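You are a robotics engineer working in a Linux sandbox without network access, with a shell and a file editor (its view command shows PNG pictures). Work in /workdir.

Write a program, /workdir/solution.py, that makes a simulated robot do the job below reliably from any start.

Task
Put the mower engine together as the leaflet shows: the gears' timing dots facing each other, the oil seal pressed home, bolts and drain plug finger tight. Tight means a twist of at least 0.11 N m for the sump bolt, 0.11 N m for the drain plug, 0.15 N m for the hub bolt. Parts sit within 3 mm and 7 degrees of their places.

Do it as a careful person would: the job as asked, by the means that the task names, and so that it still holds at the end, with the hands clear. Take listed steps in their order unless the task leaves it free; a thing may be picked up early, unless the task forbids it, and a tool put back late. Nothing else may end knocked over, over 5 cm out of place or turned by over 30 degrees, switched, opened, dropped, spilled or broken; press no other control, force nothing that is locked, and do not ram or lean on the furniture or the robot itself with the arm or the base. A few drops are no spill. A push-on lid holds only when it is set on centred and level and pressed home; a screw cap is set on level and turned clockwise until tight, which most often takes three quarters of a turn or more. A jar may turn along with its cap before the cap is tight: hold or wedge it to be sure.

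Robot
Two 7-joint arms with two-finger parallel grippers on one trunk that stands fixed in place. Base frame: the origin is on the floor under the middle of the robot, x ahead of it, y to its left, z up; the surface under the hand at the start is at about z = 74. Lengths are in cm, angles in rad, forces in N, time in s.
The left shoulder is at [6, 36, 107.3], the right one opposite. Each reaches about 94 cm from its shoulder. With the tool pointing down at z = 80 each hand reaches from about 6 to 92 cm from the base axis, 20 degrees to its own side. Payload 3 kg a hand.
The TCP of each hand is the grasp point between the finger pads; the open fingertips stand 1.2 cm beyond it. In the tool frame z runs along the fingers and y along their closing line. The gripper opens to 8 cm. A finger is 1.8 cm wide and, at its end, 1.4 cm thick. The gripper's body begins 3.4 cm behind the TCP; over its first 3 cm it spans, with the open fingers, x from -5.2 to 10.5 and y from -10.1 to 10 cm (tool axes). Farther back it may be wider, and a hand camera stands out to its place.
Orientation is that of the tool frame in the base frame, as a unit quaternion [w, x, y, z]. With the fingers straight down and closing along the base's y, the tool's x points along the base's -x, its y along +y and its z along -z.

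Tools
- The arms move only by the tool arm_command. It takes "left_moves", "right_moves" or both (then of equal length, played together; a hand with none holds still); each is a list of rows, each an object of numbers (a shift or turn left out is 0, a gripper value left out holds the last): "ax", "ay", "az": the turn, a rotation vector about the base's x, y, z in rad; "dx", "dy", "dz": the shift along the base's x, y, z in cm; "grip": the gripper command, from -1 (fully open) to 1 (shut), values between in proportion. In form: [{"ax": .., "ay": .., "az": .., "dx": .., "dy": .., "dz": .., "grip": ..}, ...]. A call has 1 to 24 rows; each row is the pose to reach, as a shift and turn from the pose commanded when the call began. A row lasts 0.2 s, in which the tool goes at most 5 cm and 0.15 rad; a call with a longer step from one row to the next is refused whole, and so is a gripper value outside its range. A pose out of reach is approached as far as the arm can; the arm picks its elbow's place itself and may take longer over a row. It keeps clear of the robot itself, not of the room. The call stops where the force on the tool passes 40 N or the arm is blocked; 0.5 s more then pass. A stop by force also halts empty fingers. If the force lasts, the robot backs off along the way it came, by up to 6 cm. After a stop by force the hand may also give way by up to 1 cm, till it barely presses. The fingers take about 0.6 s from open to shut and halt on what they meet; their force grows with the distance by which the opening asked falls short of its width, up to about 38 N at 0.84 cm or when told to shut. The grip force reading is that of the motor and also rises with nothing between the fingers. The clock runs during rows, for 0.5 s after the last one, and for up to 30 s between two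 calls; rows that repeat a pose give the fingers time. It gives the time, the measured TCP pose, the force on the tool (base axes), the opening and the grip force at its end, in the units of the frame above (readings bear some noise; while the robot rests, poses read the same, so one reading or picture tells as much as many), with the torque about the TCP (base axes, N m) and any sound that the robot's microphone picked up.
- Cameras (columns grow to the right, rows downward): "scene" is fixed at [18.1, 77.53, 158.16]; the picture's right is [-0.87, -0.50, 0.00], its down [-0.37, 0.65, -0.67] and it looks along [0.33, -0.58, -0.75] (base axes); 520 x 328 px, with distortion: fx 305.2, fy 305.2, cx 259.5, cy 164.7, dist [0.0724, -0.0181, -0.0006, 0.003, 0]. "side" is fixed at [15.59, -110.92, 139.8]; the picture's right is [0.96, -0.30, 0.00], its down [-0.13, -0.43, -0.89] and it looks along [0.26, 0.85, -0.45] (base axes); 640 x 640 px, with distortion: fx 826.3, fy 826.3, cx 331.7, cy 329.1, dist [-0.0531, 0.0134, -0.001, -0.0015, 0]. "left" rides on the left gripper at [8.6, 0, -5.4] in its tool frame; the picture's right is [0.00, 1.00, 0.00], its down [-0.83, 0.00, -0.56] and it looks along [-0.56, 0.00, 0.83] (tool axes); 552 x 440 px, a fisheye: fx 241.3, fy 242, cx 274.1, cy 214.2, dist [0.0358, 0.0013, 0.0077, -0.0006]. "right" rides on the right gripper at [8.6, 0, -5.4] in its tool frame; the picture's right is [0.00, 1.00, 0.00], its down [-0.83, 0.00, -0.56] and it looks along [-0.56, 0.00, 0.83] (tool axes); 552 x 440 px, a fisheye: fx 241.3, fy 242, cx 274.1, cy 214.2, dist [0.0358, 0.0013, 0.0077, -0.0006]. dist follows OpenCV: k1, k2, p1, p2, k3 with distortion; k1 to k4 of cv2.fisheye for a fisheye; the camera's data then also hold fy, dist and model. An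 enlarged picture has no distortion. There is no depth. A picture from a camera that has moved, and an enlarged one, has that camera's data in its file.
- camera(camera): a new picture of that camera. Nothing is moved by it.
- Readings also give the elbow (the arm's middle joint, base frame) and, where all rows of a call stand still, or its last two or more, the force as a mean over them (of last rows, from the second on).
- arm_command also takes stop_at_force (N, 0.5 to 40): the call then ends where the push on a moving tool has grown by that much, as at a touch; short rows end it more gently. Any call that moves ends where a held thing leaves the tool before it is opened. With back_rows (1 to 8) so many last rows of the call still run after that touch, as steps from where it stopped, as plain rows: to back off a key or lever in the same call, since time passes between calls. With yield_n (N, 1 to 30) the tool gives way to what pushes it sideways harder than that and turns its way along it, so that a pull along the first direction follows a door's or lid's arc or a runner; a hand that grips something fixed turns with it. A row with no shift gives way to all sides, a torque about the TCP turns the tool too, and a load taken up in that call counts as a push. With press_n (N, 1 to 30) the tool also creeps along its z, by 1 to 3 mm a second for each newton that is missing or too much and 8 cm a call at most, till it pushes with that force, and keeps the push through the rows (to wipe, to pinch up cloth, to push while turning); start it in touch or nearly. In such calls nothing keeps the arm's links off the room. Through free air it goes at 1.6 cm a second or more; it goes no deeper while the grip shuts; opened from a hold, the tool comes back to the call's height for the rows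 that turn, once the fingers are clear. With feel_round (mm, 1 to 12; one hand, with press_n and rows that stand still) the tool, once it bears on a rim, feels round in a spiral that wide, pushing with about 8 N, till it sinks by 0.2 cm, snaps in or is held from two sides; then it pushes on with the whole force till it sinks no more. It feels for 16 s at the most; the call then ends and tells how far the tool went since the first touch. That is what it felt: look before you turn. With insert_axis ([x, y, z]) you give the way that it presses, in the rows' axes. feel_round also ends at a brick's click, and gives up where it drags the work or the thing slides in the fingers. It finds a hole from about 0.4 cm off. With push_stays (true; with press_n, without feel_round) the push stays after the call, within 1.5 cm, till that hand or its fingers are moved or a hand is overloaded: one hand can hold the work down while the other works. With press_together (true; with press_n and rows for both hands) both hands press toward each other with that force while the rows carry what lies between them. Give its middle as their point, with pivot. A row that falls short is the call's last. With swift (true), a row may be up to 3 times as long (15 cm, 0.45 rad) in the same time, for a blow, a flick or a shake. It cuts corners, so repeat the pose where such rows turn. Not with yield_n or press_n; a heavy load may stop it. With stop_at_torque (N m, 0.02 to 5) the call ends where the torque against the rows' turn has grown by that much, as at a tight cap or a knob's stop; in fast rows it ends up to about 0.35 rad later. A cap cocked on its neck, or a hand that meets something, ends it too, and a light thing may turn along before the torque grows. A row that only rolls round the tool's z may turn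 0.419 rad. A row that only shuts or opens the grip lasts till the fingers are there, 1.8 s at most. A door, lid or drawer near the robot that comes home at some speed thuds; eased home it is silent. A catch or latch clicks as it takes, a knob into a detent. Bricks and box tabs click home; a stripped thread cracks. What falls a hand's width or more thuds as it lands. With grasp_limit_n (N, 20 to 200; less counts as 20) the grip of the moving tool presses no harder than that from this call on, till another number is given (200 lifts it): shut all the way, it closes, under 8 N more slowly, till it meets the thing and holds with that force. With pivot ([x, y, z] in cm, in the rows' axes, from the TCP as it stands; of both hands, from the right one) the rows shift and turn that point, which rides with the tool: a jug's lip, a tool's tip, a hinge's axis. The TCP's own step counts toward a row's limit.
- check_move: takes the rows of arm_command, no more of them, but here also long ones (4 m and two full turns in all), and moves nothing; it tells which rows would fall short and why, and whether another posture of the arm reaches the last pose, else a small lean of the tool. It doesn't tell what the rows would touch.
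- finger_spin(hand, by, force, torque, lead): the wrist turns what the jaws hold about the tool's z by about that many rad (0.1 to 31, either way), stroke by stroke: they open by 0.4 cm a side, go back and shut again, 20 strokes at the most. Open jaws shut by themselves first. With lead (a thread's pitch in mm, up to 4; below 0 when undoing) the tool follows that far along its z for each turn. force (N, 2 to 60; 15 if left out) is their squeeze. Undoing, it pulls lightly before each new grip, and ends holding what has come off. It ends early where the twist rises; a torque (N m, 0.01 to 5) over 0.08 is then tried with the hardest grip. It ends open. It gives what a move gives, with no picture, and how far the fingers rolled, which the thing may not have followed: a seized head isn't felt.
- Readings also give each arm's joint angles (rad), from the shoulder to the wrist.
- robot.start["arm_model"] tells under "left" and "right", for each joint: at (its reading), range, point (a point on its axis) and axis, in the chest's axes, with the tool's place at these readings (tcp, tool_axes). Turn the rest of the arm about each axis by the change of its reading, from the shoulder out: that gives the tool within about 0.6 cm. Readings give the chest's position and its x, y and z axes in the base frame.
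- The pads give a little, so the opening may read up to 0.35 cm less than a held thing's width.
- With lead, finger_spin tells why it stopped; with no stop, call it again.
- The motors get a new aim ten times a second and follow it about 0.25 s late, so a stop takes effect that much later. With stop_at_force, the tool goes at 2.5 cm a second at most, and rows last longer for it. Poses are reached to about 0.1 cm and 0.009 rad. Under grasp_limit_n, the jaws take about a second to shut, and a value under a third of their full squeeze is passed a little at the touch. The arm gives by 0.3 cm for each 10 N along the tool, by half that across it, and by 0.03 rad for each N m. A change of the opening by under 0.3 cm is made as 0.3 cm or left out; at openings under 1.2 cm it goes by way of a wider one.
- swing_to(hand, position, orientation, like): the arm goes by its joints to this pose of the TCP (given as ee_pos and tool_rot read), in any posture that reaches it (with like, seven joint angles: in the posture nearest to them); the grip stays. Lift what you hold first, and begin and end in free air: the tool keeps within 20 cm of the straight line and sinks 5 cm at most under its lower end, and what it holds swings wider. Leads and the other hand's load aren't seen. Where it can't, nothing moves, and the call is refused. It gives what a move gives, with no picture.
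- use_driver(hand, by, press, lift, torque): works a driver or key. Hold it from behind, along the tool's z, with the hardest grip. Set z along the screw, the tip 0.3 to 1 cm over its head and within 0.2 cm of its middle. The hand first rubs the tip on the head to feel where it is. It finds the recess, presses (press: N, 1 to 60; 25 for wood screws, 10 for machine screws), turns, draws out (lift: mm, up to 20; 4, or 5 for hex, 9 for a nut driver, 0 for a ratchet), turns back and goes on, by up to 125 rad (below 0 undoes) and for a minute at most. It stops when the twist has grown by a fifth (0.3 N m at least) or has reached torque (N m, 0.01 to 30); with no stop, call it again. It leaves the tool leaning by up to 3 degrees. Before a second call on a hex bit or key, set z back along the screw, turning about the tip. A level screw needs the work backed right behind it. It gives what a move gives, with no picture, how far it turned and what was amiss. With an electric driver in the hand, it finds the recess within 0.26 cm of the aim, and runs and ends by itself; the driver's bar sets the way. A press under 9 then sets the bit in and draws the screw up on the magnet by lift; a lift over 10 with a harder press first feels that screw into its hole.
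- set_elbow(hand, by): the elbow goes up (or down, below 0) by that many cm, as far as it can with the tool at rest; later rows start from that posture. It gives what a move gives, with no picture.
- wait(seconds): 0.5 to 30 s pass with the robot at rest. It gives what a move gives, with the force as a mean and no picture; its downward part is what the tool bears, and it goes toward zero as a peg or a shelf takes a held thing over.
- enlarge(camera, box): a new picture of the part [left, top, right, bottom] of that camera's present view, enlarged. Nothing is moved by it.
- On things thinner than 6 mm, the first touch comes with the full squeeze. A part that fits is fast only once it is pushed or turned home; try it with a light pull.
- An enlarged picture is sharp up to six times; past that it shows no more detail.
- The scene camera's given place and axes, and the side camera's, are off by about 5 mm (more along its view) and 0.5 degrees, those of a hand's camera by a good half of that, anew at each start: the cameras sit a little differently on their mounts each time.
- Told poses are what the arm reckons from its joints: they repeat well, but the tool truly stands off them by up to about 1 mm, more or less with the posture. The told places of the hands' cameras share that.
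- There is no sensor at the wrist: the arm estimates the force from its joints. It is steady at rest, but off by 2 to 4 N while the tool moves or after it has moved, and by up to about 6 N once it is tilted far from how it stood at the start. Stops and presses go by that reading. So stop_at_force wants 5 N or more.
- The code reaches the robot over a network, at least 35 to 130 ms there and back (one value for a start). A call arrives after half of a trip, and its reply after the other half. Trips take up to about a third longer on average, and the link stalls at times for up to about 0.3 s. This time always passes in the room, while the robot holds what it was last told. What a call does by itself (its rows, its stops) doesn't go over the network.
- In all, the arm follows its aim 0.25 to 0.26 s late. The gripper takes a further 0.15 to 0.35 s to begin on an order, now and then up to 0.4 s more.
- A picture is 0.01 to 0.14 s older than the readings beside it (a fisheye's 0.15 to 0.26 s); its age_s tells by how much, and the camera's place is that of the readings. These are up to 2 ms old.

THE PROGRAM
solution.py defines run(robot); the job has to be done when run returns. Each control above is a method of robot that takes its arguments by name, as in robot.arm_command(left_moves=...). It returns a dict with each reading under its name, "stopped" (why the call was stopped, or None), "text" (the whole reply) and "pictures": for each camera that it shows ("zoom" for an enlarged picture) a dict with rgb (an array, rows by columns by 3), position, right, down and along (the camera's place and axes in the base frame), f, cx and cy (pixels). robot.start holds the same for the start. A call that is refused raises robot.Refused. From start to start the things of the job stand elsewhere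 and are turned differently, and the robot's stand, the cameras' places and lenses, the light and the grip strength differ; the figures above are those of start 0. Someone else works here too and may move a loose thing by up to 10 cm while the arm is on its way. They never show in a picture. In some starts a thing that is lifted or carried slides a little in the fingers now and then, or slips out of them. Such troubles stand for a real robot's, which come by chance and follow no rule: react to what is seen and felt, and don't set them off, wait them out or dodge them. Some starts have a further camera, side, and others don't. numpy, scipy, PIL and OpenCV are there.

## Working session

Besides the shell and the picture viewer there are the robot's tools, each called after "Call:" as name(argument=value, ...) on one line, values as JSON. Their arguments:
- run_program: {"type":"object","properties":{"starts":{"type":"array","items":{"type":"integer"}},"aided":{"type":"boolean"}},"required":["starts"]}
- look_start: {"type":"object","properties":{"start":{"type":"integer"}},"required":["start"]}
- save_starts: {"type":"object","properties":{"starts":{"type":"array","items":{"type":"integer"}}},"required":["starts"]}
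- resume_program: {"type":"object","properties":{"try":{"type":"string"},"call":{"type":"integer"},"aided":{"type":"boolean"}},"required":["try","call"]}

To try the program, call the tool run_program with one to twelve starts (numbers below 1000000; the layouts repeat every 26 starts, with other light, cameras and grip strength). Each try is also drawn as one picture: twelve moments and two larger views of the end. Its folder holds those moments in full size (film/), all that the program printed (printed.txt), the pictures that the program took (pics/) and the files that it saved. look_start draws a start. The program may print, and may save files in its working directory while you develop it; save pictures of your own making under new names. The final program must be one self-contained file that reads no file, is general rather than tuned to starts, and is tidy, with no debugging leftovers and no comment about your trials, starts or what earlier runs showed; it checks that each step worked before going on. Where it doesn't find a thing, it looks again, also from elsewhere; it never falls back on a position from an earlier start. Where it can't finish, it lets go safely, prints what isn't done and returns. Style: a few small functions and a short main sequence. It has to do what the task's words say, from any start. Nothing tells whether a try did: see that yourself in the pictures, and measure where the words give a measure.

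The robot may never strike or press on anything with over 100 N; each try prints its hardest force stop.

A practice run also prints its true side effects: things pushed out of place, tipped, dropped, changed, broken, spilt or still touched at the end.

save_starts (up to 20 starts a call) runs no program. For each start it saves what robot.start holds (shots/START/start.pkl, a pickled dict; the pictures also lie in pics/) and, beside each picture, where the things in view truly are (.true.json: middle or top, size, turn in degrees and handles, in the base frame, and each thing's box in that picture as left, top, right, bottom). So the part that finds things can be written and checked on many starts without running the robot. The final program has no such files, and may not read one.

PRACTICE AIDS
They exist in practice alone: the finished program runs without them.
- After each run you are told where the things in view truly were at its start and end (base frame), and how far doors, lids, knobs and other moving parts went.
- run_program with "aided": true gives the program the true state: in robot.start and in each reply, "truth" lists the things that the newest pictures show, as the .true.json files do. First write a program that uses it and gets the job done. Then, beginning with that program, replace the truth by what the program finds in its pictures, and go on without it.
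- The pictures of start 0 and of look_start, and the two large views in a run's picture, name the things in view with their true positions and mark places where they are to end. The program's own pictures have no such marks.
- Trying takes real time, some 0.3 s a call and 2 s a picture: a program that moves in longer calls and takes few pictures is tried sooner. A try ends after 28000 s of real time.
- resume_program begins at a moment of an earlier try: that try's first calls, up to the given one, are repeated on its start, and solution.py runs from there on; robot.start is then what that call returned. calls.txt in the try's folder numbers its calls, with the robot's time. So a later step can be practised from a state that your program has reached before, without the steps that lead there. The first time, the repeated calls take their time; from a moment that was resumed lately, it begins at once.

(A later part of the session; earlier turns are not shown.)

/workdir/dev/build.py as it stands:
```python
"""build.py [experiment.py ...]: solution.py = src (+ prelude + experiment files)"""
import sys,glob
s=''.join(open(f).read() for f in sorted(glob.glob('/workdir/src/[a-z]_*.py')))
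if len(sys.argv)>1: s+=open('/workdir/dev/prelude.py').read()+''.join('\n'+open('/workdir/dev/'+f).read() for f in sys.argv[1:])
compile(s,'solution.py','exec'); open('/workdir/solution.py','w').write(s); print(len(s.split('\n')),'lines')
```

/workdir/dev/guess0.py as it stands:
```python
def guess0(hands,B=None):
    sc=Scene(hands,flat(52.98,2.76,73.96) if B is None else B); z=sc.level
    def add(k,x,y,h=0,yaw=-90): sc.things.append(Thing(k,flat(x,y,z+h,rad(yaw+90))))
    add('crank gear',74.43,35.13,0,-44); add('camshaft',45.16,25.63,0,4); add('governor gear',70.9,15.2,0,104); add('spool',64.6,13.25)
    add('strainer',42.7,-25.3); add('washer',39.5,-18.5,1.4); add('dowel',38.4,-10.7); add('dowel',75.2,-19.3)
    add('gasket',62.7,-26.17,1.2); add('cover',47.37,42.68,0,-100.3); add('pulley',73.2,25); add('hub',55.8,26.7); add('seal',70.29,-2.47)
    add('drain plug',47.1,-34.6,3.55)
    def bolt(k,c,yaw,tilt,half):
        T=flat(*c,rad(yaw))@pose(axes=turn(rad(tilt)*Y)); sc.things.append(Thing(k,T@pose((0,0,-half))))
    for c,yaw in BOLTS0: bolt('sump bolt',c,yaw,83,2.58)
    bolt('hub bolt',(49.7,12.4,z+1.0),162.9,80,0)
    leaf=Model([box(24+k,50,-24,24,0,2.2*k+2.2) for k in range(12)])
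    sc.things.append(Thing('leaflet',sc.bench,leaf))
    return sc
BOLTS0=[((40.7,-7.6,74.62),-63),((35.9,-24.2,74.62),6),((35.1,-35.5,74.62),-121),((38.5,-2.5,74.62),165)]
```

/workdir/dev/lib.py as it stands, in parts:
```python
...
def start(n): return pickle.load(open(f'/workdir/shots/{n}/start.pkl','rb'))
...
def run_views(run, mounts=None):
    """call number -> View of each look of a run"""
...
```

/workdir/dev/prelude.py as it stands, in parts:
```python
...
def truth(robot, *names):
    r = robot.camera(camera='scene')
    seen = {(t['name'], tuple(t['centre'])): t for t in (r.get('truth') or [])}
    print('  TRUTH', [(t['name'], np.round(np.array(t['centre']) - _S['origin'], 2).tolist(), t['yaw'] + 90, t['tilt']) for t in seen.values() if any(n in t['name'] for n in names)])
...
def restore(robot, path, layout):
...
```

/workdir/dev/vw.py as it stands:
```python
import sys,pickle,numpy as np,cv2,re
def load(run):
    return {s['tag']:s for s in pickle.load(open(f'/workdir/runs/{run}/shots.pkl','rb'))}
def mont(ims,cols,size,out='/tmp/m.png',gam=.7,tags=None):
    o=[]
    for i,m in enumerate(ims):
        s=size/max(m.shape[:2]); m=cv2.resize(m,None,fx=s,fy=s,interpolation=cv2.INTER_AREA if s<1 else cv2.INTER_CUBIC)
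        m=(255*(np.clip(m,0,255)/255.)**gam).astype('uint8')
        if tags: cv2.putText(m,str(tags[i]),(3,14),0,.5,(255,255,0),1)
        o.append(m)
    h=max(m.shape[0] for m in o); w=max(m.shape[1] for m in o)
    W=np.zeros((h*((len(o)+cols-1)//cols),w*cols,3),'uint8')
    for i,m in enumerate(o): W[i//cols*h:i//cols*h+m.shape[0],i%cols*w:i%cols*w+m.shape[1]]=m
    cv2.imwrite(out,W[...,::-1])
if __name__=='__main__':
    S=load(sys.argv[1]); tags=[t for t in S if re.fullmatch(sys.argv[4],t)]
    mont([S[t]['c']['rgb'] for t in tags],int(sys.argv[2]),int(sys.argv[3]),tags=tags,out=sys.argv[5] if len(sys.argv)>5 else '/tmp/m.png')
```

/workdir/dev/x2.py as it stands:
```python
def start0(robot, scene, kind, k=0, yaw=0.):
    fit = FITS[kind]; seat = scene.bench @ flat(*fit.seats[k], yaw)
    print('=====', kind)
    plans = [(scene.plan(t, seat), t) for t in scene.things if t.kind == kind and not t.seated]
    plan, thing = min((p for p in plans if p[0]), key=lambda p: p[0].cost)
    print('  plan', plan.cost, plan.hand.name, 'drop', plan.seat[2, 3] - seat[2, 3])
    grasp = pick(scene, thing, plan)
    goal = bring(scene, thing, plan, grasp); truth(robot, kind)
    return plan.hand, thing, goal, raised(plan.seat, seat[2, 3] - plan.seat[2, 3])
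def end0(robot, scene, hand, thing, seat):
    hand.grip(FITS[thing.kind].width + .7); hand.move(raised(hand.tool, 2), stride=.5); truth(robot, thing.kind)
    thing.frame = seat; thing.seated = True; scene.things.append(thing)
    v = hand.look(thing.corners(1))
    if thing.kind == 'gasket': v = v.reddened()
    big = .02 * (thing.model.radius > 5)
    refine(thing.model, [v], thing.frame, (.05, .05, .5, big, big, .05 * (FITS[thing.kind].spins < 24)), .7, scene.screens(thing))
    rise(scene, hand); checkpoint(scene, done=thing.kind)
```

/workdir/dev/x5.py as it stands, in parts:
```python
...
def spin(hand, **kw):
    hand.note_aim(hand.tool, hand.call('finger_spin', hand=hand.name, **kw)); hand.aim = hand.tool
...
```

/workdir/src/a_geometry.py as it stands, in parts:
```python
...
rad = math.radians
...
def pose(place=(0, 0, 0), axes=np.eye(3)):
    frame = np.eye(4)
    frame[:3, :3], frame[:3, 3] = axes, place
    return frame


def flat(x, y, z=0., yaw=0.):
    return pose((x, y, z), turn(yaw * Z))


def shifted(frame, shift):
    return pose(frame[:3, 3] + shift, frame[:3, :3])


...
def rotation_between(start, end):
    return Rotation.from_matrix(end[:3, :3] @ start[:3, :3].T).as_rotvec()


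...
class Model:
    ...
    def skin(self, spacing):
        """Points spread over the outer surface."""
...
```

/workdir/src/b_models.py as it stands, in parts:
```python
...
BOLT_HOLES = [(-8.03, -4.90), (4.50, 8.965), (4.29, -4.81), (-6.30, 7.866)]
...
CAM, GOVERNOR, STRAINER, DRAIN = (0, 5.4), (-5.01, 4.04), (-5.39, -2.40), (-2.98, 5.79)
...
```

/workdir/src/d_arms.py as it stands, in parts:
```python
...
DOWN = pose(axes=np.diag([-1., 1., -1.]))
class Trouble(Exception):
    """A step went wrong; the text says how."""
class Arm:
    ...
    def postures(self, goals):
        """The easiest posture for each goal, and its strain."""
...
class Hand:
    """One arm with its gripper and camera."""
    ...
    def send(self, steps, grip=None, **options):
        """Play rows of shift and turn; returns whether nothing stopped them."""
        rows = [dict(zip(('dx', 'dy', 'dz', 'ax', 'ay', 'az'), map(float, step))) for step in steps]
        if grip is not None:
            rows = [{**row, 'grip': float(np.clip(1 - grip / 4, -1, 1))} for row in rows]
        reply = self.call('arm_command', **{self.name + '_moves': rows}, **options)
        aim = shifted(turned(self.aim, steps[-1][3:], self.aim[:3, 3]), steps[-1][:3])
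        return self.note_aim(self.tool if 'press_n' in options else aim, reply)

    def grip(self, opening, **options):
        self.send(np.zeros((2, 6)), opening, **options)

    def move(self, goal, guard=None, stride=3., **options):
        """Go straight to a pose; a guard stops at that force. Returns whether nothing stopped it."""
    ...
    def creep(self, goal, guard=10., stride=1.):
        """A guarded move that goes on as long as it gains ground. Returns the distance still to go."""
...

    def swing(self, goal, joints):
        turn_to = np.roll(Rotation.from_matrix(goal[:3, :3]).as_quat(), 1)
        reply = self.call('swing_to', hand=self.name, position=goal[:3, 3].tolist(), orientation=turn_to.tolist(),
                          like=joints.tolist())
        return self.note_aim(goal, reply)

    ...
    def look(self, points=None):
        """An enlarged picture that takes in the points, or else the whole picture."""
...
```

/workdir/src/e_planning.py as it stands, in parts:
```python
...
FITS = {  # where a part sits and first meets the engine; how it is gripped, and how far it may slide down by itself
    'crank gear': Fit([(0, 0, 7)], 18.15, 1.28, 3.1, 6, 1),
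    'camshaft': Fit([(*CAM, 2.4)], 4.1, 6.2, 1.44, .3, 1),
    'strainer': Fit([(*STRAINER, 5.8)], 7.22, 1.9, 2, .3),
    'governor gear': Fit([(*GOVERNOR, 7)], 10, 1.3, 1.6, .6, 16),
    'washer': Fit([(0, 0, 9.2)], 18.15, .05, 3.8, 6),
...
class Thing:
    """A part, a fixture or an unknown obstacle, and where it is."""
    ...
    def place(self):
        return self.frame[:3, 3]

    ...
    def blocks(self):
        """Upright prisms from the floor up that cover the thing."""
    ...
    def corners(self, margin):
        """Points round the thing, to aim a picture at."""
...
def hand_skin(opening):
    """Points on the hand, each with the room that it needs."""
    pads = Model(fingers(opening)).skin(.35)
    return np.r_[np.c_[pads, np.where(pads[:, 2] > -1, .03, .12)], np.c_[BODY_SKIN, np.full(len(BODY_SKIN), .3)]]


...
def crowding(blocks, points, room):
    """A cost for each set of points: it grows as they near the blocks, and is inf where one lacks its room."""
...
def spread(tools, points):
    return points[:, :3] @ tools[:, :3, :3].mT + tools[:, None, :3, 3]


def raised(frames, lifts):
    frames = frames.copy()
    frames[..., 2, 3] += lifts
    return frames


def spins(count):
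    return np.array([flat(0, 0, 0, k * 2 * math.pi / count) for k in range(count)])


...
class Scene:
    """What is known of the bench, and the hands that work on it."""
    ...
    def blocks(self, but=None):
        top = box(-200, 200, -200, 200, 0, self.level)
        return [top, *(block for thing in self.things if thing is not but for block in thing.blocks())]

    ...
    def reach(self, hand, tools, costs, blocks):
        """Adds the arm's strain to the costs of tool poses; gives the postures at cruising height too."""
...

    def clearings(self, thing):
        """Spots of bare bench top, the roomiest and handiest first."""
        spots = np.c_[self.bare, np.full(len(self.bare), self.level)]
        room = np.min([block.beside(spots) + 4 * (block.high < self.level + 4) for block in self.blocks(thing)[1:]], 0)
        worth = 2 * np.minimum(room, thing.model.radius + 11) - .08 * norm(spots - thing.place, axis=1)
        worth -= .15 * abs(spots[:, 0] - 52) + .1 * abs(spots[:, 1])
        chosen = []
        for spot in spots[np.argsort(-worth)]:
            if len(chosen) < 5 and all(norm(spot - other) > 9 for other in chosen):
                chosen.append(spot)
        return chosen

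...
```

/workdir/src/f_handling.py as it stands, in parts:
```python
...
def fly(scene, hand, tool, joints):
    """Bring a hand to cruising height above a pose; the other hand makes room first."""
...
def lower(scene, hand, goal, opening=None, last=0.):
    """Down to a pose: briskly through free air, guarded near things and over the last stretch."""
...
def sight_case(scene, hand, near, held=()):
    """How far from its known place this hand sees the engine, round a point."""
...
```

Call:
resume_program(try="022_start0", call=375, aided=true)

```text
start 0: the program ran to its end; ended at 591 s after 11 calls; force stops 1, the hardest at 53 N; side effects: none; picture: runs/023_start0/film.png
truly, at the start (base frame, cm): crank gear middle [74.5, 35.2, 75.1], turned -44.0 degrees; camshaft middle [45.2, 25.7, 78.0], turned 4.0 degrees; governor gear middle [70.9, 15.2, 75.1], turned 104.0 degrees; governor spool middle [64.6, 13.3, 74.7], turned 79.0 degrees; oil strainer middle [42.7, -25.3, 75.5], turned -86.0 degrees; thrust washer middle [39.5, -18.5, 75.5], turned -90.0 degrees; dowel pin middle [75.2, -19.3, 75.2], turned -74.0 degrees; dowel pin middle [38.4, -10.7, 75.2], turned 82.0 degrees; sump gasket middle [61.1, -23.8, 75.3], turned -90.0 degrees; sump cover middle [46.2, 45.4, 76.6], turned -100.0 degrees; drive pulley middle [73.2, 25.0, 74.9], turned 44.0 degrees; drive hub middle [55.9, 26.7, 75.6], turned -152.0 degrees; oil seal middle [70.3, -2.4, 74.4], turned -92.0 degrees; sump bolt middle [35.9, -24.2, 74.6], turned -108.0 degrees; sump bolt middle [35.1, -35.5, 74.6], turned -31.0 degrees; sump bolt middle [40.7, -7.6, 74.7], turned 27.0 degrees
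truly, at the end (base frame, cm): dowel pin middle [51.1, -3.5, 82.0], turned -12.0 degrees; sump gasket middle [51.3, 5.2, 82.1], turned -90.0 degrees; sump cover middle [51.4, 5.2, 84.8], turned -90.0 degrees; drive pulley middle [73.2, 25.0, 74.9], turned 44.0 degrees; oil seal middle [70.3, -2.4, 74.4], turned -92.0 degrees; sump bolt middle [44.9, -2.1, 84.3], turned -150.0 degrees; sump bolt middle [57.3, -2.0, 84.3], turned -130.0 degrees; sump bolt middle [40.7, -7.6, 74.7], turned 27.0 degrees; sump bolt middle [38.6, -2.5, 74.6], turned -85.0 degrees; drain plug middle [47.0, -34.5, 78.9], turned -90.0 degrees; leaflet middle [89.2, 3.4, 87.3], turned -93.0 degrees
   376 t574 wait r  {'seconds': 0.5} -> [-22.96, -64.76, 38.01] side -180 tilt 0.2 F[1.1, 0.3, 0.1] M[-0.07, 0.4, -0.1] o1.63 g0.0
[[-0.18   0.514  0.95   2.205 -0.644  0.728 -3.464]] [0.713]
   377 t580 swing l   -> [-8.08, -4.93, 34.01] side -88 tilt 0.1 F[-0.1, 1.7, -1.4] M[-0.14, 0.02, -0.01] o2.45 g0.0 dq 1.04 q [-0.499, 1.309, 1.909, 1.957, -1.192, 1.77, -3.133]
   378 t582 arm_c l 7x[0.0, 0.0, -16.95, 0.0, 0.0, 0.0] g3.0  -> [-8.01, -4.89, 17.08] side -88 tilt 0.1 F[-0.6, 1.4, -0.1] M[-0.16, -0.01, -0.1] o3.05 g0.1
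   379 t583 arm_c l 4x[0.0, 0.0, -1.13, 0.0, 0.0, 0.0] {'stop_at_force': 10.0} -> [-8.0, -4.89, 15.91] side -88 tilt 0.1 F[-1.0, 1.4, -0.4] M[-0.14, -0.14, -0.03] o3.05 g0.1
  fit_0381_001_cover share 0.82 at [-0.003  0.012  8.259] yaw -0.0 axis [ 0. -0.  1.] moved [-0.003  0.012  0.019] turned [0. 0. 0.]
   382 t585 arm_c l 7x[-0.0, 0.01, -2.36, 0.0, 0.0, 0.0] {'stop_at_force': 10.0} -> [-8.04, -4.93, 13.52] side -88 tilt 0.1 F[-1.4, 0.2, -0.6] M[-0.03, -0.1, 0.0] o3.05 g0.1
  TRUTH [('sump bolt', [-7.99, -4.85, 10.22], -60.0, 0), ('sump bolt', [4.31, -4.75, 10.22], -40.0, 0), ('sump bolt', [-12.29, -10.35, 0.62], 117.0, 83), ('sump bolt', [-14.39, -5.25, 0.52], 5.0, 83)]
   384 t591 finge l  {'by': 1.5, 'lead': 1.25, 'torque': 0.2} -> [-7.72, -5.59, 13.63] side -71 tilt 0.6 F[-0.6, 1.2, -0.6] M[-0.05, 0.03, -0.11] o2.02 g0.0 stopped: the force on the tool passed its limit at 53 N (the readings are from after the stop); the commanded pose is now the measured one fingers rolled: 0.0 strokes: 0
  TRUTH [('sump bolt', [-8.09, -4.85, 10.22], -60.0, 0), ('sump bolt', [4.31, -4.75, 10.22], -40.0, 0), ('sump bolt', [-12.29, -10.35, 0.62], 117.0, 83), ('sump bolt', [-14.39, -5.25, 0.52], 5.0, 83)]
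```

```bash
cd /workdir/dev && cat > q5.py <<'E'
from lib import *
st=start(0)
class R: start=st
hands=[Hand(R,n,dict(st)) for n in ('left','right')]
print(hands[0].arm.range.T, hands[1].arm.range.T)
for bx,by in ((53,2.8),(43,-22),(43,18),(68,-22),(68,18)):
  B=flat(bx,by,74); sc=Scene(hands,B); sc.things.append(Thing('cover',B@flat(0,0,8.12)))
  print('bench',bx,by)
  for name,at,z,w in [(n,a,7.2+4.5+1.2,2.3) for n,a in zip('ADCF',BOLT_HOLES)]+[('plug',DRAIN,10.4+1.45+1.2,2.8)]:
    sides_=np.arange(0,360,10); tools=np.array([B@flat(*at,z,rad(s+180))@DOWN for s in sides_]); skin=hand_skin(w)
    c=crowding(sc.blocks(),spread(tools,skin),skin[:,3])
    line=''.join('#' if not np.isfinite(x) else '.' for x in c)
    out=[]
    for h in hands:
        j,s=h.arm.postures(tools); out.append(''.join('#' if not np.isfinite(x) or x>.5 else ('a' if q>-.8 else 'b') for x,q in zip(s,j[:,6])))
    print(f'{name:5s}',line,*out)
E
python3 q5.py
```

```text
[[-2.862 -1.728 -2.862  0.105 -2.862 -0.576 -3.648]
 [ 2.862  1.728  2.862  3.037  2.862  3.124  2.077]] [[-2.862 -1.728 -2.862  0.105 -2.862 -0.576 -3.648]
 [ 2.862  1.728  2.862  3.037  2.862  3.124  2.077]]
bench 53 2.8
A     ..###.....#####.............#####... bbbbbbbbbaaaaaaaaaaaaaaaaaa##bbbbbbb bbbbbbbb##aaaaaaaaaaaaaaaaabbbbbbbbb
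D     ..............####.....###......#### bbbbbbbbbbbaaaaaaaaaaaaaaaaaa#bbbbbb bbbbbbbb##aaaaaaaaaaaaaaaaabbbbbbbbb
C     .#######...........#######...#####.. bbbbbbbbbbaaaaaaaaaaaaaaaaaa#bbbbbbb bbbbbbbb#aaaaaaaaaaaaaaaaabbbbbbbbbb
F     ..#####.............#####.....###... bbbbbbbbbbbaaaaaaaaaaaaaaaa####bbbbb bbbbbbbbb##aaaaaaaaaaaaaaaaabbbbbbbb
plug  #######..######..########..........# bbbbbbbbbbbaaaaaaaaaaaaaaaaa##bbbbbb bbbbbbbbb#aaaaaaaaaaaaaaaaaabbbbbbbb
bench 43 -22
A     ..###.....#####.............#####... bbbbbbbaaaaaaaaaaaaaaaaaa#bbbbbbbbbb ####################################
D     ..............####.....###......#### bbbbbbbbbaaaaaaaaaaaaaaaaa##bbbbbbbb bbbbbb####aaaaaaaaaaaaaaaabbbbbbbbbb
C     .#######...........#######...#####.. bbbbbbbbaaaaaaaaaaaaaaaaa###bbbbbbbb bbbb#####aaaaaaaaaaaaaaabbbbbbbbbbbb
F     ..#####.............#####.....###... bbbbbbbbaaaaaaaaaaaaaaaaa##bbbbbbbbb bbbbbb######aaaaaaaaaaaaaaabbbbbbbbb
plug  #######..######..########..........# bbbbbbbbaaaaaaaaaaaaaaaaaa#bbbbbbbbb bbbbb######aaaaaaaaaaaaaaabbbbbbbbbb
bench 43 18
A     ..###.....#####.............#####... bbbbbbbbbbaaaaaaaaaaaaaaa######bbbbb bbbbbbbbbb##aaaaaaaaaaaaaaaaabbbbbbb
D     ..............####.....###......#### bbbbbbbbbbbbbaaaaaaaaaaaaaaa#####bbb bbbbbbbbb###aaaaaaaaaaaaaaaaabbbbbbb
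C     .#######...........#######...#####.. bbbbbbbbbbbaaaaaaaaaaaaaaaa####bbbbb bbbbbbbbb##aaaaaaaaaaaaaaaaabbbbbbbb
F     ..#####.............#####.....###... #################################### bbbbbbbbbb##aaaaaaaaaaaaaaaaabbbbbbb
plug  #######..######..########..........# bbbbbbbbbbbbaaaaaaaaaaaaaaa######bbb bbbbbbbbbb##aaaaaaaaaaaaaaaaabbbbbbb
bench 68 -22
A     ..###.....#####.............#####... #################################### bbbbb##aaaaaaaaaaaaaaaaabbbbbbbbbbbb
D     ..............####.....###......#### #################################### bbbbbb##aaaaaaaaaaaaaaaaabbbbbbbbbbb
C     .#######...........#######...#####.. #################################### bbbbb##aaaaaaaaaaaaaaaaabbbbbbbbbbbb
F     ..#####.............#####.....###... bbbbbbbbbbaaaaaaaaaaaaaaaaa##bbbbbbb bbbbbb##aaaaaaaaaaaaaaaaabbbbbbbbbbb
plug  #######..######..########..........# bbbbbbbbbbaaaaaaaaaaaaaaaa####bbbbbb bbbbbb##aaaaaaaaaaaaaaaaabbbbbbbbbbb
bench 68 18
A     ..###.....#####.............#####... bbbbbbbbbbbbaaaaaaaaaaaaaaaaa#bbbbbb bbbbbbbb##aaaaaaaaaaaaaaaaabbbbbbbbb
D     ..............####.....###......#### bbbbbbbbbbbbbaaaaaaaaaaaaaaaaa##bbbb ####################################
C     .#######...........#######...#####.. bbbbbbbbbbbbaaaaaaaaaaaaaaaaa##bbbbb ####################################
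F     ..#####.............#####.....###... bbbbbbbbbbbbbaaaaaaaaaaaaaaaaa##bbbb ####################################
plug  #######..######..########..........# bbbbbbbbbbbbbaaaaaaaaaaaaaaaaa##bbbb ####################################
```

```bash
cd /workdir && python3 - <<'E'
p='src/e_planning.py'; s=open(p).read()
s=s.replace('''    def clearings(self, thing):''','''    def plan_upright(self, tips, opening, sweep=0):
        """The best hand, pose and posture with the fingertips at a point and room to turn clockwise by sweep."""
        tools, skin, blocks = pose(tips + 1.2 * Z) @ spins(36) @ DOWN, hand_skin(opening), self.blocks()
        crowd, options = crowding(blocks, spread(tools, skin), skin[:, 3]), []
        windows = (np.arange(36)[:, None] - np.arange(-1, math.ceil(sweep / rad(10)) + 1)) % 36
        for hand in self.hands:
            costs, joints = self.reach(hand, tools, crowd, blocks)
            jumps = abs(np.diff(joints[windows], axis=1)).max((1, 2)) > .6
            costs = np.where(jumps, np.inf, costs[windows].max(1) + costs[windows].mean(1))
            k = costs.argmin()
            options.append((costs[k] + .3 * (abs(hand.tool[1, 3]) > 55), hand, tools[k], joints[k]))
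        cost, *way = min(options, key=lambda option: option[0])
        if cost == np.inf:
            raise Trouble('no hand gets there')
        return way

    def clearings(self, thing):''')
open(p,'w').write(s)
E
cat > dev/x6.py <<'E'
def screw0(robot, scene, thing, bys):
    fit = FITS[thing.kind]
    hand, tool, joints = scene.plan_upright(thing.place + fit.tips * Z, fit.width + 1.1, 1.5)
    fly(scene, hand, tool, joints); lower(scene, hand, raised(tool, 2.5), fit.width + 1.5)
    tool = shifted(tool, sight_case(scene, hand, thing.place + 3 * Z))
    hand.creep(tool, stride=.5); truth(robot, thing.kind)
    for by in bys:
        spin(hand, by=by, lead=1.25, torque=.2); stop = hand.readings['stopped']; truth(robot, thing.kind); hand.look(thing.corners(1))
        if stop: break
        tool[2, 3] = hand.tool[2, 3]; hand.move(tool)
def run(robot):
    robot, scene, _ = restore(robot, '/workdir/runs/022_start0/state_0375.pkl', 0)
    try:
        bolt = min((t for t in scene.things if t.kind == 'sump bolt' and t.seated), key=lambda t: t.place[0])
        screw0(robot, scene, bolt, (1.5, 3, 12, 31, 31))
    except (Trouble, robot.Refused) as e:
        print('TROUBLE', e)
E
python3 dev/build.py guess0.py x2.py x5.py x6.py
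```

```text
1253 lines
```

Call:
resume_program(try="022_start0", call=375, aided=true)

```text
start 0: the program ran to its end; ended at 655 s after 20 calls; force stops 0; side effects: none; picture: runs/024_start0/film.png
truly, at the start (base frame, cm): crank gear middle [74.5, 35.2, 75.1], turned -44.0 degrees; camshaft middle [45.2, 25.7, 78.0], turned 4.0 degrees; governor gear middle [70.9, 15.2, 75.1], turned 104.0 degrees; governor spool middle [64.6, 13.3, 74.7], turned 79.0 degrees; oil strainer middle [42.7, -25.3, 75.5], turned -86.0 degrees; thrust washer middle [39.5, -18.5, 75.5], turned -90.0 degrees; dowel pin middle [75.2, -19.3, 75.2], turned -74.0 degrees; dowel pin middle [38.4, -10.7, 75.2], turned 82.0 degrees; sump gasket middle [61.1, -23.8, 75.3], turned -90.0 degrees; sump cover middle [46.2, 45.4, 76.6], turned -100.0 degrees; drive pulley middle [73.2, 25.0, 74.9], turned 44.0 degrees; drive hub middle [55.9, 26.7, 75.6], turned -152.0 degrees; oil seal middle [70.3, -2.4, 74.4], turned -92.0 degrees; sump bolt middle [35.9, -24.2, 74.6], turned -108.0 degrees; sump bolt middle [35.1, -35.5, 74.6], turned -31.0 degrees; sump bolt middle [40.7, -7.6, 74.7], turned 27.0 degrees
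truly, at the end (base frame, cm): dowel pin middle [52.1, 13.9, 82.0], turned 45.0 degrees; dowel pin middle [51.1, -3.5, 82.0], turned -12.0 degrees; sump gasket middle [51.3, 5.2, 82.1], turned -90.0 degrees; sump cover middle [51.4, 5.2, 84.8], turned -90.0 degrees; drive pulley middle [73.2, 25.0, 74.9], turned 44.0 degrees; drive hub middle [55.9, 26.7, 75.6], turned -152.0 degrees; oil seal middle [70.3, -2.4, 74.4], turned -92.0 degrees; sump bolt middle [44.9, -2.1, 84.1], turned 78.0 degrees; sump bolt middle [57.3, -2.0, 84.3], turned -130.0 degrees; sump bolt middle [40.7, -7.6, 74.7], turned 27.0 degrees; sump bolt middle [38.6, -2.5, 74.6], turned -85.0 degrees; drain plug middle [47.0, -34.5, 78.9], turned -90.0 degrees; hub bolt middle [48.1, 12.9, 75.5], turned 19.0 degrees; pinion gear middle [40.5, 67.5, 74.7], turned -90.0 degrees; bronze washer middle [40.5, 75.0, 75.5], turned -90.0 degrees; pinion cap middle [49.5, 63.5, 74.4], turned -90.0 degrees
98] side -110 tilt 0.1 F[2.0, 1.8, -0.9] M[-0.2, 0.36, -0.08] o1.63 g0.0 dq 0.04 q [0.681, -0.101, 0.035, 2.162, 0.003, 1.077, -0.506]
   379 t584 arm_c r 7x[0.0, 0.0, -17.86, 0.0, 0.0, 0.0] g2.8  -> [-8.0, -4.91, 16.09] side -110 tilt 0.2 F[0.8, 1.2, 2.4] M[-0.13, 0.16, 0.02] o2.71 g0.2
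   380 t585 arm_c r 3x[0.0, 0.0, -0.22, 0.0, 0.0, 0.0] {'stop_at_force': 10.0} -> [-8.0, -4.92, 15.87] side -110 tilt 0.2 F[0.7, 1.0, 2.5] M[-0.04, 0.24, -0.11] o2.71 g0.0
  fit_0382_001_cover share 0.79 at [ 0.003 -0.023  8.181] yaw -0.0 axis [ 0. -0.  1.] moved [ 0.003 -0.023  0.061] turned [0. 0. 0.]
   383 t587 arm_c r 7x[0.0, -0.02, -2.44, 0.0, 0.0, 0.0] {'stop_at_force': 10.0} -> [-8.05, -4.88, 13.47] side -110 tilt 0.2 F[0.8, 1.3, 0.1] M[-0.12, 0.19, 0.01] o2.71 g0.1
  TRUTH [('sump bolt', [-7.99, -4.85, 10.22], -60.0, 0), ('sump bolt', [4.31, -4.75, 10.22], -40.0, 0), ('sump bolt', [-12.29, -10.35, 0.62], 117.0, 83), ('sump bolt', [-14.39, -5.25, 0.52], 5.0, 83)]
   385 t595 finge r  {'by': 1.5, 'lead': 1.25, 'torque': 0.2} -> [-8.04, -4.89, 13.45] side 164 tilt 0.2 F[0.1, 1.6, 0.8] M[-0.13, 0.02, 0.18] o2.26 g0.3 fingers rolled: 1.501 strokes: 2
  TRUTH [('sump bolt', [-7.99, -4.85, 10.22], 213.0, 0), ('sump bolt', [4.31, -4.75, 10.22], -40.0, 0), ('sump bolt', [-12.29, -10.35, 0.62], 117.0, 83), ('sump bolt', [-14.39, -5.25, 0.52], 5.0, 83)]
   388 t599 arm_c r 15x[0.01, -0.03, 0.0, -0.0, -0.0, 1.5]  -> [-8.02, -4.97, 13.45] side -110 tilt 0.3 F[1.5, 1.4, 0.7] M[-0.19, 0.3, -0.04] o2.26 g0.2
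   389 t625 finge r  {'by': 3, 'lead': 1.25, 'torque': 0.2} -> [-7.96, -4.88, 13.45] side 170 tilt 0.3 F[1.1, 0.0, -0.9] M[-0.05, 0.16, -0.03] o2.02 g0.0 fingers rolled: 3.002 strokes: 5
  TRUTH [('sump bolt', [-7.99, -4.85, 10.12], 20.0, 0), ('sump bolt', [4.31, -4.75, 10.22], -40.0, 0), ('sump bolt', [-12.29, -10.35, 0.62], 117.0, 83), ('sump bolt', [-14.39, -5.25, 0.52], 5.0, 83)]
   392 t629 arm_c r 14x[-0.07, -0.04, 0.0, 0.0, 0.01, 1.4]  -> [-8.09, -4.96, 13.45] side -110 tilt 0.4 F[1.0, 1.7, -0.2] M[-0.15, 0.13, -0.04] o2.02 g0.1
   393 t654 finge r  {'by': 12, 'lead': 1.25, 'torque': 0.2} -> [-8.07, -4.84, 13.45] side 138 tilt 0.2 F[0.3, 1.9, 1.8] M[-0.18, 0.02, -0.02] o2.3 g0.0 fingers rolled: 2.496 strokes: 5 stopped: the twist at the wrist rose to the torque asked for
  TRUTH [('sump bolt', [-8.09, -4.85, 10.02], 168.0, 0), ('sump bolt', [4.31, -4.75, 10.22], -40.0, 0), ('sump bolt', [-12.29, -10.35, 0.62], 117.0, 83), ('sump bolt', [-14.39, -5.25, 0.52], 5.0, 83)]
```

```bash
cd /workdir && cat runs/024*/calls.txt | tail -12 | cut -c1-300; cd dev; python3 - <<'E'
from lib import *
V=run_views('024'); print(list(V))
mont([v.rgb for v in list(V.values())[2:]],3,600)
E
```

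```text
384 587.5 s camera
385 595.3 s finger_spin
386 595.4 s camera
387 595.5 s enlarge
388 599.0 s arm_command
389 625.3 s finger_spin
390 625.4 s camera
391 625.5 s enlarge
392 628.9 s arm_command
393 654.5 s finger_spin
394 654.6 s camera
395 654.6 s enlarge
[381, 382, 387, 391, 395]
```

View /tmp/m.png

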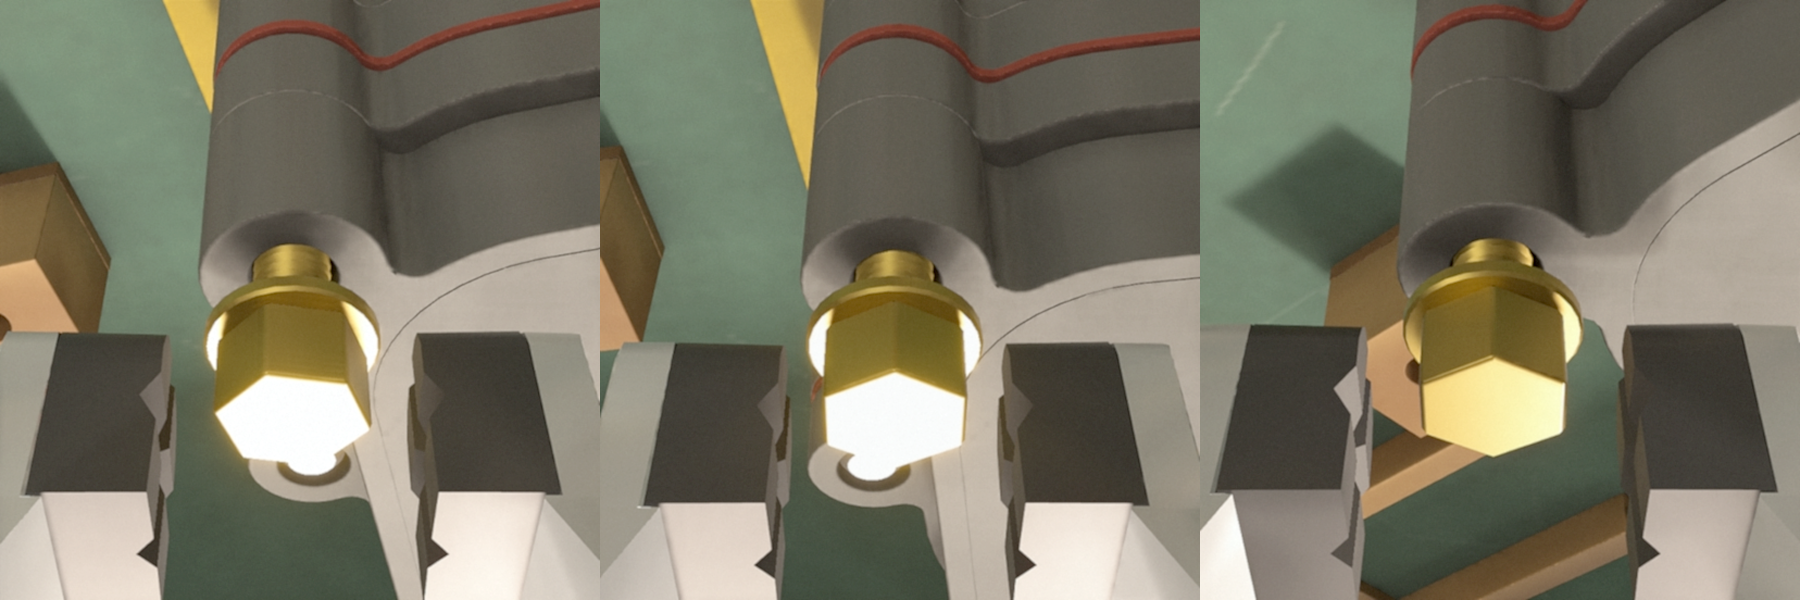

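```bash
cd /workdir
python3 - <<'E'
p='src/d_arms.py'; s=open(p).read()
s=s.replace('''        rows = [dict(zip(('dx', 'dy', 'dz', 'ax', 'ay', 'az'), map(float, step))) for step in steps]
        if grip is not None:
            rows = [{**row, 'grip': float(np.clip(1 - grip / 4, -1, 1))} for row in rows]
''','''        rows = [dict(zip(('dx', 'dy', 'dz', 'ax', 'ay', 'az'), map(float, step))) for step in steps]
        if grip is not None:
            for row, opening in zip(rows, np.broadcast_to(grip, len(rows))):
                row['grip'] = float(np.clip(1 - opening / 4, -1, 1))
''')
s=s.replace('''    def swing(self, goal, joints):''','''    def stroke(self, start, opening, angle, torque):
        """Let go, roll back to the start pose, grip and roll clockwise; returns whether the torque ended it."""
        back = rotation_between(self.aim, start) @ self.aim[:3, 2]
        roll, rest = np.r_[0, 0, 0, self.aim[:3, 2]], np.r_[(start - self.aim)[:3, 3], rotation_between(self.aim, start)]
        rows = [0 * roll, *np.outer(np.linspace(0, back, math.ceil(abs(back) / .41) + 1)[1:], roll), rest, rest]
        if not self.send(rows, [opening] * (len(rows) - 1) + [0]):
            raise Trouble('the hand met something as it turned')
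        rows = np.outer(np.linspace(0, angle, math.ceil(angle / .41) + 1)[1:], np.r_[0, 0, 0, self.aim[:3, 2]])
        return not self.send(rows, stop_at_torque=torque)

    def swing(self, goal, joints):''')
open(p,'w').write(s)
E
cat > dev/x6.py <<'E'
def screw0(robot, scene, thing, count, angle=120, pitch=.125):
    fit = FITS[thing.kind]
    hand, tool, joints = scene.plan_upright(thing.place + fit.tips * Z, fit.width + 1.1, rad(angle - 10))
    fly(scene, hand, tool, joints); lower(scene, hand, raised(tool, 2.5), fit.width + 1.2)
    tool = shifted(tool, sight_case(scene, hand, thing.place + 3 * Z))
    hand.creep(tool, stride=.5); truth(robot, thing.kind); stops = 0
    for k in range(count):
        stop = hand.stroke(raised(tool, -min(k * pitch * angle / 360, .8)), fit.width + 1., rad(angle), .35)
        if stop or k % 4 == 0: truth(robot, thing.kind)
        stops += stop
        if stops > 3: break
    hand.grip(fit.width + 1.2); hand.move(raised(hand.tool, 2.5)); hand.look(thing.corners(1))
def run(robot):
    robot, scene, _ = restore(robot, '/workdir/runs/022_start0/state_0375.pkl', 0)
    try:
        bolt = min((t for t in scene.things if t.kind == 'sump bolt' and t.seated), key=lambda t: t.place[0])
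        screw0(robot, scene, bolt, 28, 110)
    except (Trouble, robot.Refused) as e:
        print('TROUBLE', e)
E
python3 dev/build.py guess0.py x2.py x5.py x6.py
```

```text
1266 lines
```

Call:
resume_program(try="022_start0", call=375, aided=true)

```text
start 0: the program ran to its end; ended at 741 s after 75 calls; force stops 0; side effects: none; picture: runs/025_start0/film.png
truly, at the start (base frame, cm): crank gear middle [74.5, 35.2, 75.1], turned -44.0 degrees; camshaft middle [45.2, 25.7, 78.0], turned 4.0 degrees; governor gear middle [70.9, 15.2, 75.1], turned 104.0 degrees; governor spool middle [64.6, 13.3, 74.7], turned 79.0 degrees; oil strainer middle [42.7, -25.3, 75.5], turned -86.0 degrees; thrust washer middle [39.5, -18.5, 75.5], turned -90.0 degrees; dowel pin middle [75.2, -19.3, 75.2], turned -74.0 degrees; dowel pin middle [38.4, -10.7, 75.2], turned 82.0 degrees; sump gasket middle [61.1, -23.8, 75.3], turned -90.0 degrees; sump cover middle [46.2, 45.4, 76.6], turned -100.0 degrees; drive pulley middle [73.2, 25.0, 74.9], turned 44.0 degrees; drive hub middle [55.9, 26.7, 75.6], turned -152.0 degrees; oil seal middle [70.3, -2.4, 74.4], turned -92.0 degrees; sump bolt middle [35.9, -24.2, 74.6], turned -108.0 degrees; sump bolt middle [35.1, -35.5, 74.6], turned -31.0 degrees; sump bolt middle [40.7, -7.6, 74.7], turned 27.0 degrees
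truly, at the end (base frame, cm): dowel pin middle [52.1, 13.9, 82.0], turned 45.0 degrees; dowel pin middle [51.1, -3.5, 82.0], turned -12.0 degrees; sump gasket middle [51.3, 5.2, 82.1], turned -90.0 degrees; sump cover middle [51.4, 5.2, 84.8], turned -90.0 degrees; drive pulley middle [73.2, 25.0, 74.9], turned 44.0 degrees; drive hub middle [55.9, 26.7, 75.6], turned -152.0 degrees; oil seal middle [70.3, -2.4, 74.4], turned -92.0 degrees; sump bolt middle [45.0, -2.1, 83.6], turned -153.0 degrees; sump bolt middle [57.3, -2.0, 84.3], turned -130.0 degrees; sump bolt middle [40.7, -7.6, 74.7], turned 27.0 degrees; sump bolt middle [38.6, -2.5, 74.6], turned -85.0 degrees; drain plug middle [47.0, -34.5, 78.9], turned -90.0 degrees; hub bolt middle [48.1, 12.9, 75.5], turned 19.0 degrees; pinion gear middle [40.5, 67.5, 74.7], turned -90.0 degrees; bronze washer middle [40.5, 75.0, 75.5], turned -90.0 degrees; pinion cap middle [49.5, 63.5, 74.4], turned -90.0 degrees
 M[-0.12, 0.36, -0.06] o1.22 g17.3
   435 t707 arm_c r 8x[0.0, 0.0, 0.0, 0.0, 0.0, 1.92] g0.0  -> [-8.04, -4.93, 12.59] side -100 tilt 0.1 F[0.5, 0.7, 0.8] M[-0.09, 0.13, 0.0] o1.27 g17.7
   436 t710 arm_c r 5x[0.0, 0.0, 0.0, 0.0, 0.0, -1.92] {'stop_at_torque': 0.35} -> [-8.0, -4.91, 12.63] side 150 tilt 0.0 F[1.9, 0.3, 1.1] M[-0.07, 0.28, -0.25] o1.25 g17.4
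   437 t713 arm_c r 8x[0.0, 0.0, 0.0, 0.0, 0.0, 1.92] g0.0  -> [-8.05, -4.95, 12.62] side -100 tilt 0.2 F[1.1, 0.4, 0.5] M[-0.12, 0.34, 0.05] o1.27 g17.3
   438 t715 arm_c r 5x[0.0, 0.0, 0.0, 0.0, 0.0, -1.92] {'stop_at_torque': 0.35} -> [-8.01, -4.9, 12.64] side 150 tilt 0.0 F[1.5, 0.0, -0.3] M[0.13, 0.32, -0.09] o1.25 g17.3
   439 t719 arm_c r 8x[0.0, 0.0, 0.0, 0.0, 0.0, 1.92] g0.0  -> [-8.04, -4.93, 12.61] side -100 tilt 0.2 F[0.5, 1.2, -0.3] M[-0.13, 0.2, 0.04] o1.27 g17.9
   440 t721 arm_c r 5x[0.0, 0.0, 0.0, 0.0, 0.0, -1.92] {'stop_at_torque': 0.35} -> [-8.03, -4.88, 12.62] side 150 tilt 0.0 F[1.2, 0.6, 1.0] M[-0.06, 0.33, -0.14] o1.25 g17.0
  TRUTH [('sump bolt', [-7.99, -4.85, 9.52], -63.0, 0), ('sump bolt', [4.31, -4.75, 10.22], -40.0, 0), ('sump bolt', [-12.29, -10.35, 0.62], 117.0, 83), ('sump bolt', [-14.39, -5.25, 0.52], 5.0, 83)]
   442 t725 arm_c r 8x[0.0, 0.0, 0.0, 0.0, 0.0, 1.92] g0.0  -> [-8.04, -4.93, 12.62] side -100 tilt 0.0 F[0.8, 0.8, 1.4] M[-0.13, 0.12, 0.06] o1.27 g17.8
   443 t727 arm_c r 5x[0.0, 0.0, 0.0, 0.0, 0.0, -1.92] {'stop_at_torque': 0.35} -> [-7.99, -4.91, 12.64] side 150 tilt 0.2 F[2.0, 0.9, 0.6] M[0.08, 0.19, -0.14] o1.25 g18.6
   444 t731 arm_c r 8x[0.0, 0.0, 0.0, 0.0, 0.0, 1.92] g0.0  -> [-8.04, -4.89, 12.6] side -100 tilt 0.0 F[1.2, 0.7, 0.9] M[-0.04, 0.04, -0.03] o1.27 g17.6
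   445 t733 arm_c r 5x[0.0, 0.0, 0.0, 0.0, 0.0, -1.92] {'stop_at_torque': 0.35} -> [-8.0, -4.9, 12.6] side 150 tilt 0.2 F[0.6, 0.9, -0.1] M[0.05, 0.29, -0.23] o1.25 g17.9
   446 t737 arm_c r 8x[0.0, 0.0, 0.0, 0.0, 0.0, 1.92] g0.0  -> [-8.04, -4.91, 12.62] side -100 tilt 0.0 F[1.3, 1.1, 0.4] M[-0.24, 0.29, -0.01] o1.27 g17.7
   447 t739 arm_c r 5x[0.0, 0.0, 0.0, 0.0, 0.0, -1.92] {'stop_at_torque': 0.35} -> [-8.04, -4.88, 12.64] side 150 tilt 0.2 F[-0.4, 0.8, 0.8] M[-0.19, 0.01, 0.01] o1.25 g17.8
   448 t740 arm_c r 2x[0.0, 0.0, 0.0, 0.0, 0.0, 0.0] g2.5  -> [-8.04, -4.88, 12.63] side 150 tilt 0.2 F[-0.2, 0.4, 0.4] M[-0.1, 0.04, 0.13] o2.45 g0.0
   449 t741 arm_c r 3x[-0.02, 0.04, 2.46, -0.0, -0.0, 0.0]  -> [-8.04, -4.9, 15.11] side 150 tilt 0.2 F[0.0, 0.5, 2.2] M[-0.13, 0.08, -0.05] o2.45 g0.2
```

```bash
cd /workdir; grep -E 'torque|TRUTH' runs/025*/printed.txt | sed -E "s/, \('sump bolt', \[4.*//; s/arm_c r 5x.*-> //; s/stopped.*/STOP/" | cut -c1-150
```

```text
  TRUTH [('sump bolt', [-7.99, -4.85, 10.22], -60.0, 0)
   386 t591 [-8.08, -4.84, 13.44] side 150 tilt 0.2 F[-1.1, 5.0, 1.8] M[-0.1, 0.24, -0.02] o1.2 g18.1
  TRUTH [('sump bolt', [-8.09, -4.85, 10.22], 180.0, 0)
   389 t596 [-8.05, -4.86, 13.44] side 150 tilt 0.2 F[0.1, 3.7, 1.1] M[-0.06, 0.24, -0.08] o1.2 g18.2
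   391 t601 [-8.09, -4.84, 13.39] side 150 tilt 0.2 F[-0.4, 3.5, 0.4] M[-0.15, 0.21, -0.05] o1.2 g19.4
   393 t607 [-8.07, -4.86, 13.35] side 150 tilt 0.2 F[-0.6, 3.7, 0.7] M[-0.19, 0.16, -0.04] o1.2 g18.4
   395 t612 [-8.05, -4.88, 13.32] side 150 tilt 0.2 F[-0.7, 3.9, 1.5] M[-0.13, 0.25, -0.09] o1.2 g18.1
  TRUTH [('sump bolt', [-7.99, -4.85, 10.02], 61.0, 0)
   398 t617 [-8.05, -4.88, 13.27] side 150 tilt 0.2 F[0.1, 3.0, 0.2] M[0.06, 0.37, -0.01] o1.2 g18.5
   400 t622 [-8.06, -4.85, 13.24] side 150 tilt 0.2 F[-0.7, 3.5, 0.3] M[0.13, 0.24, 0.02] o1.2 g19.2
   402 t628 [-8.07, -4.87, 13.18] side 150 tilt 0.2 F[-0.9, 3.7, 2.1] M[-0.11, 0.05, -0.15] o1.2 g19.2
   404 t633 [-8.08, -4.84, 13.16] side 150 tilt 0.1 F[-0.5, 3.9, 0.4] M[0.04, 0.25, -0.16] o1.2 g18.3
  TRUTH [('sump bolt', [-8.09, -4.85, 9.82], -59.0, 0)
   407 t638 [-8.05, -4.85, 13.12] side 150 tilt 0.3 F[-1.2, 3.7, 0.9] M[-0.26, 0.04, -0.04] o1.2 g18.5
   409 t643 [-8.05, -4.88, 13.09] side 150 tilt 0.2 F[-0.9, 3.0, -1.1] M[-0.14, 0.18, -0.13] o1.2 g18.3
   411 t648 [-8.06, -4.87, 12.98] side 150 tilt 0.2 F[-1.0, 4.5, -0.6] M[-0.04, 0.15, -0.04] o1.2 g17.8
   413 t654 [-8.04, -4.88, 12.99] side 150 tilt 0.1 F[-1.9, 2.3, 0.2] M[-0.06, 0.05, -0.05] o1.2 g19.5
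  TRUTH [('sump bolt', [-8.09, -4.85, 9.72], 181.0, 0)
   416 t659 [-8.08, -4.86, 12.96] side 150 tilt 0.2 F[-1.4, 3.7, -0.2] M[0.14, 0.14, 0.05] o1.2 g18.2
   418 t664 [-8.07, -4.87, 12.91] side 150 tilt 0.0 F[-1.2, 2.7, 0.8] M[-0.09, 0.06, -0.1] o1.2 g18.0
   420 t669 [-8.09, -4.86, 12.86] side 150 tilt 0.3 F[0.6, 3.2, 0.9] M[0.06, 0.35, -0.14] o1.2 g18.2
   422 t674 [-8.06, -4.85, 12.82] side 150 tilt 0.2 F[-1.6, 3.8, 0.4] M[0.04, 0.23, -0.14] o1.2 g18.7
  TRUTH [('sump bolt', [-8.09, -4.85, 9.52], 61.0, 0)
   425 t679 [-8.05, -4.87, 12.78] side 150 tilt 0.3 F[0.8, 3.7, -0.1] M[-0.09, 0.26, 0.03] o1.22 g18.6
   427 t685 [-8.0, -4.9, 12.76] side 150 tilt 0.4 F[2.3, 1.1, 0.1] M[0.0, 0.23, -0.04] o1.2 g17.5
   429 t691 [-8.01, -4.9, 12.72] side 150 tilt 0.2 F[1.0, 1.8, -0.4] M[-0.13, 0.32, 0.08] o1.2 g17.7
   431 t697 [-8.0, -4.92, 12.71] side 150 tilt 0.2 F[0.4, 1.1, -0.3] M[-0.02, 0.13, -0.02] o1.22 g18.4
  TRUTH [('sump bolt', [-7.99, -4.85, 9.52], -62.0, 0)
   434 t703 [-8.01, -4.91, 12.7] side 150 tilt 0.1 F[-0.4, 1.6, 3.6] M[-0.12, 0.36, -0.06] o1.22 g17.3
   436 t710 [-8.0, -4.91, 12.63] side 150 tilt 0.0 F[1.9, 0.3, 1.1] M[-0.07, 0.28, -0.25] o1.25 g17.4
   438 t715 [-8.01, -4.9, 12.64] side 150 tilt 0.0 F[1.5, 0.0, -0.3] M[0.13, 0.32, -0.09] o1.25 g17.3
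   440 t721 [-8.03, -4.88, 12.62] side 150 tilt 0.0 F[1.2, 0.6, 1.0] M[-0.06, 0.33, -0.14] o1.25 g17.0
  TRUTH [('sump bolt', [-7.99, -4.85, 9.52], -63.0, 0)
   443 t727 [-7.99, -4.91, 12.64] side 150 tilt 0.2 F[2.0, 0.9, 0.6] M[0.08, 0.19, -0.14] o1.25 g18.6
   445 t733 [-8.0, -4.9, 12.6] side 150 tilt 0.2 F[0.6, 0.9, -0.1] M[0.05, 0.29, -0.23] o1.25 g17.9
   447 t739 [-8.04, -4.88, 12.64] side 150 tilt 0.2 F[-0.4, 0.8, 0.8] M[-0.19, 0.01, 0.01] o1.25 g17.8
```

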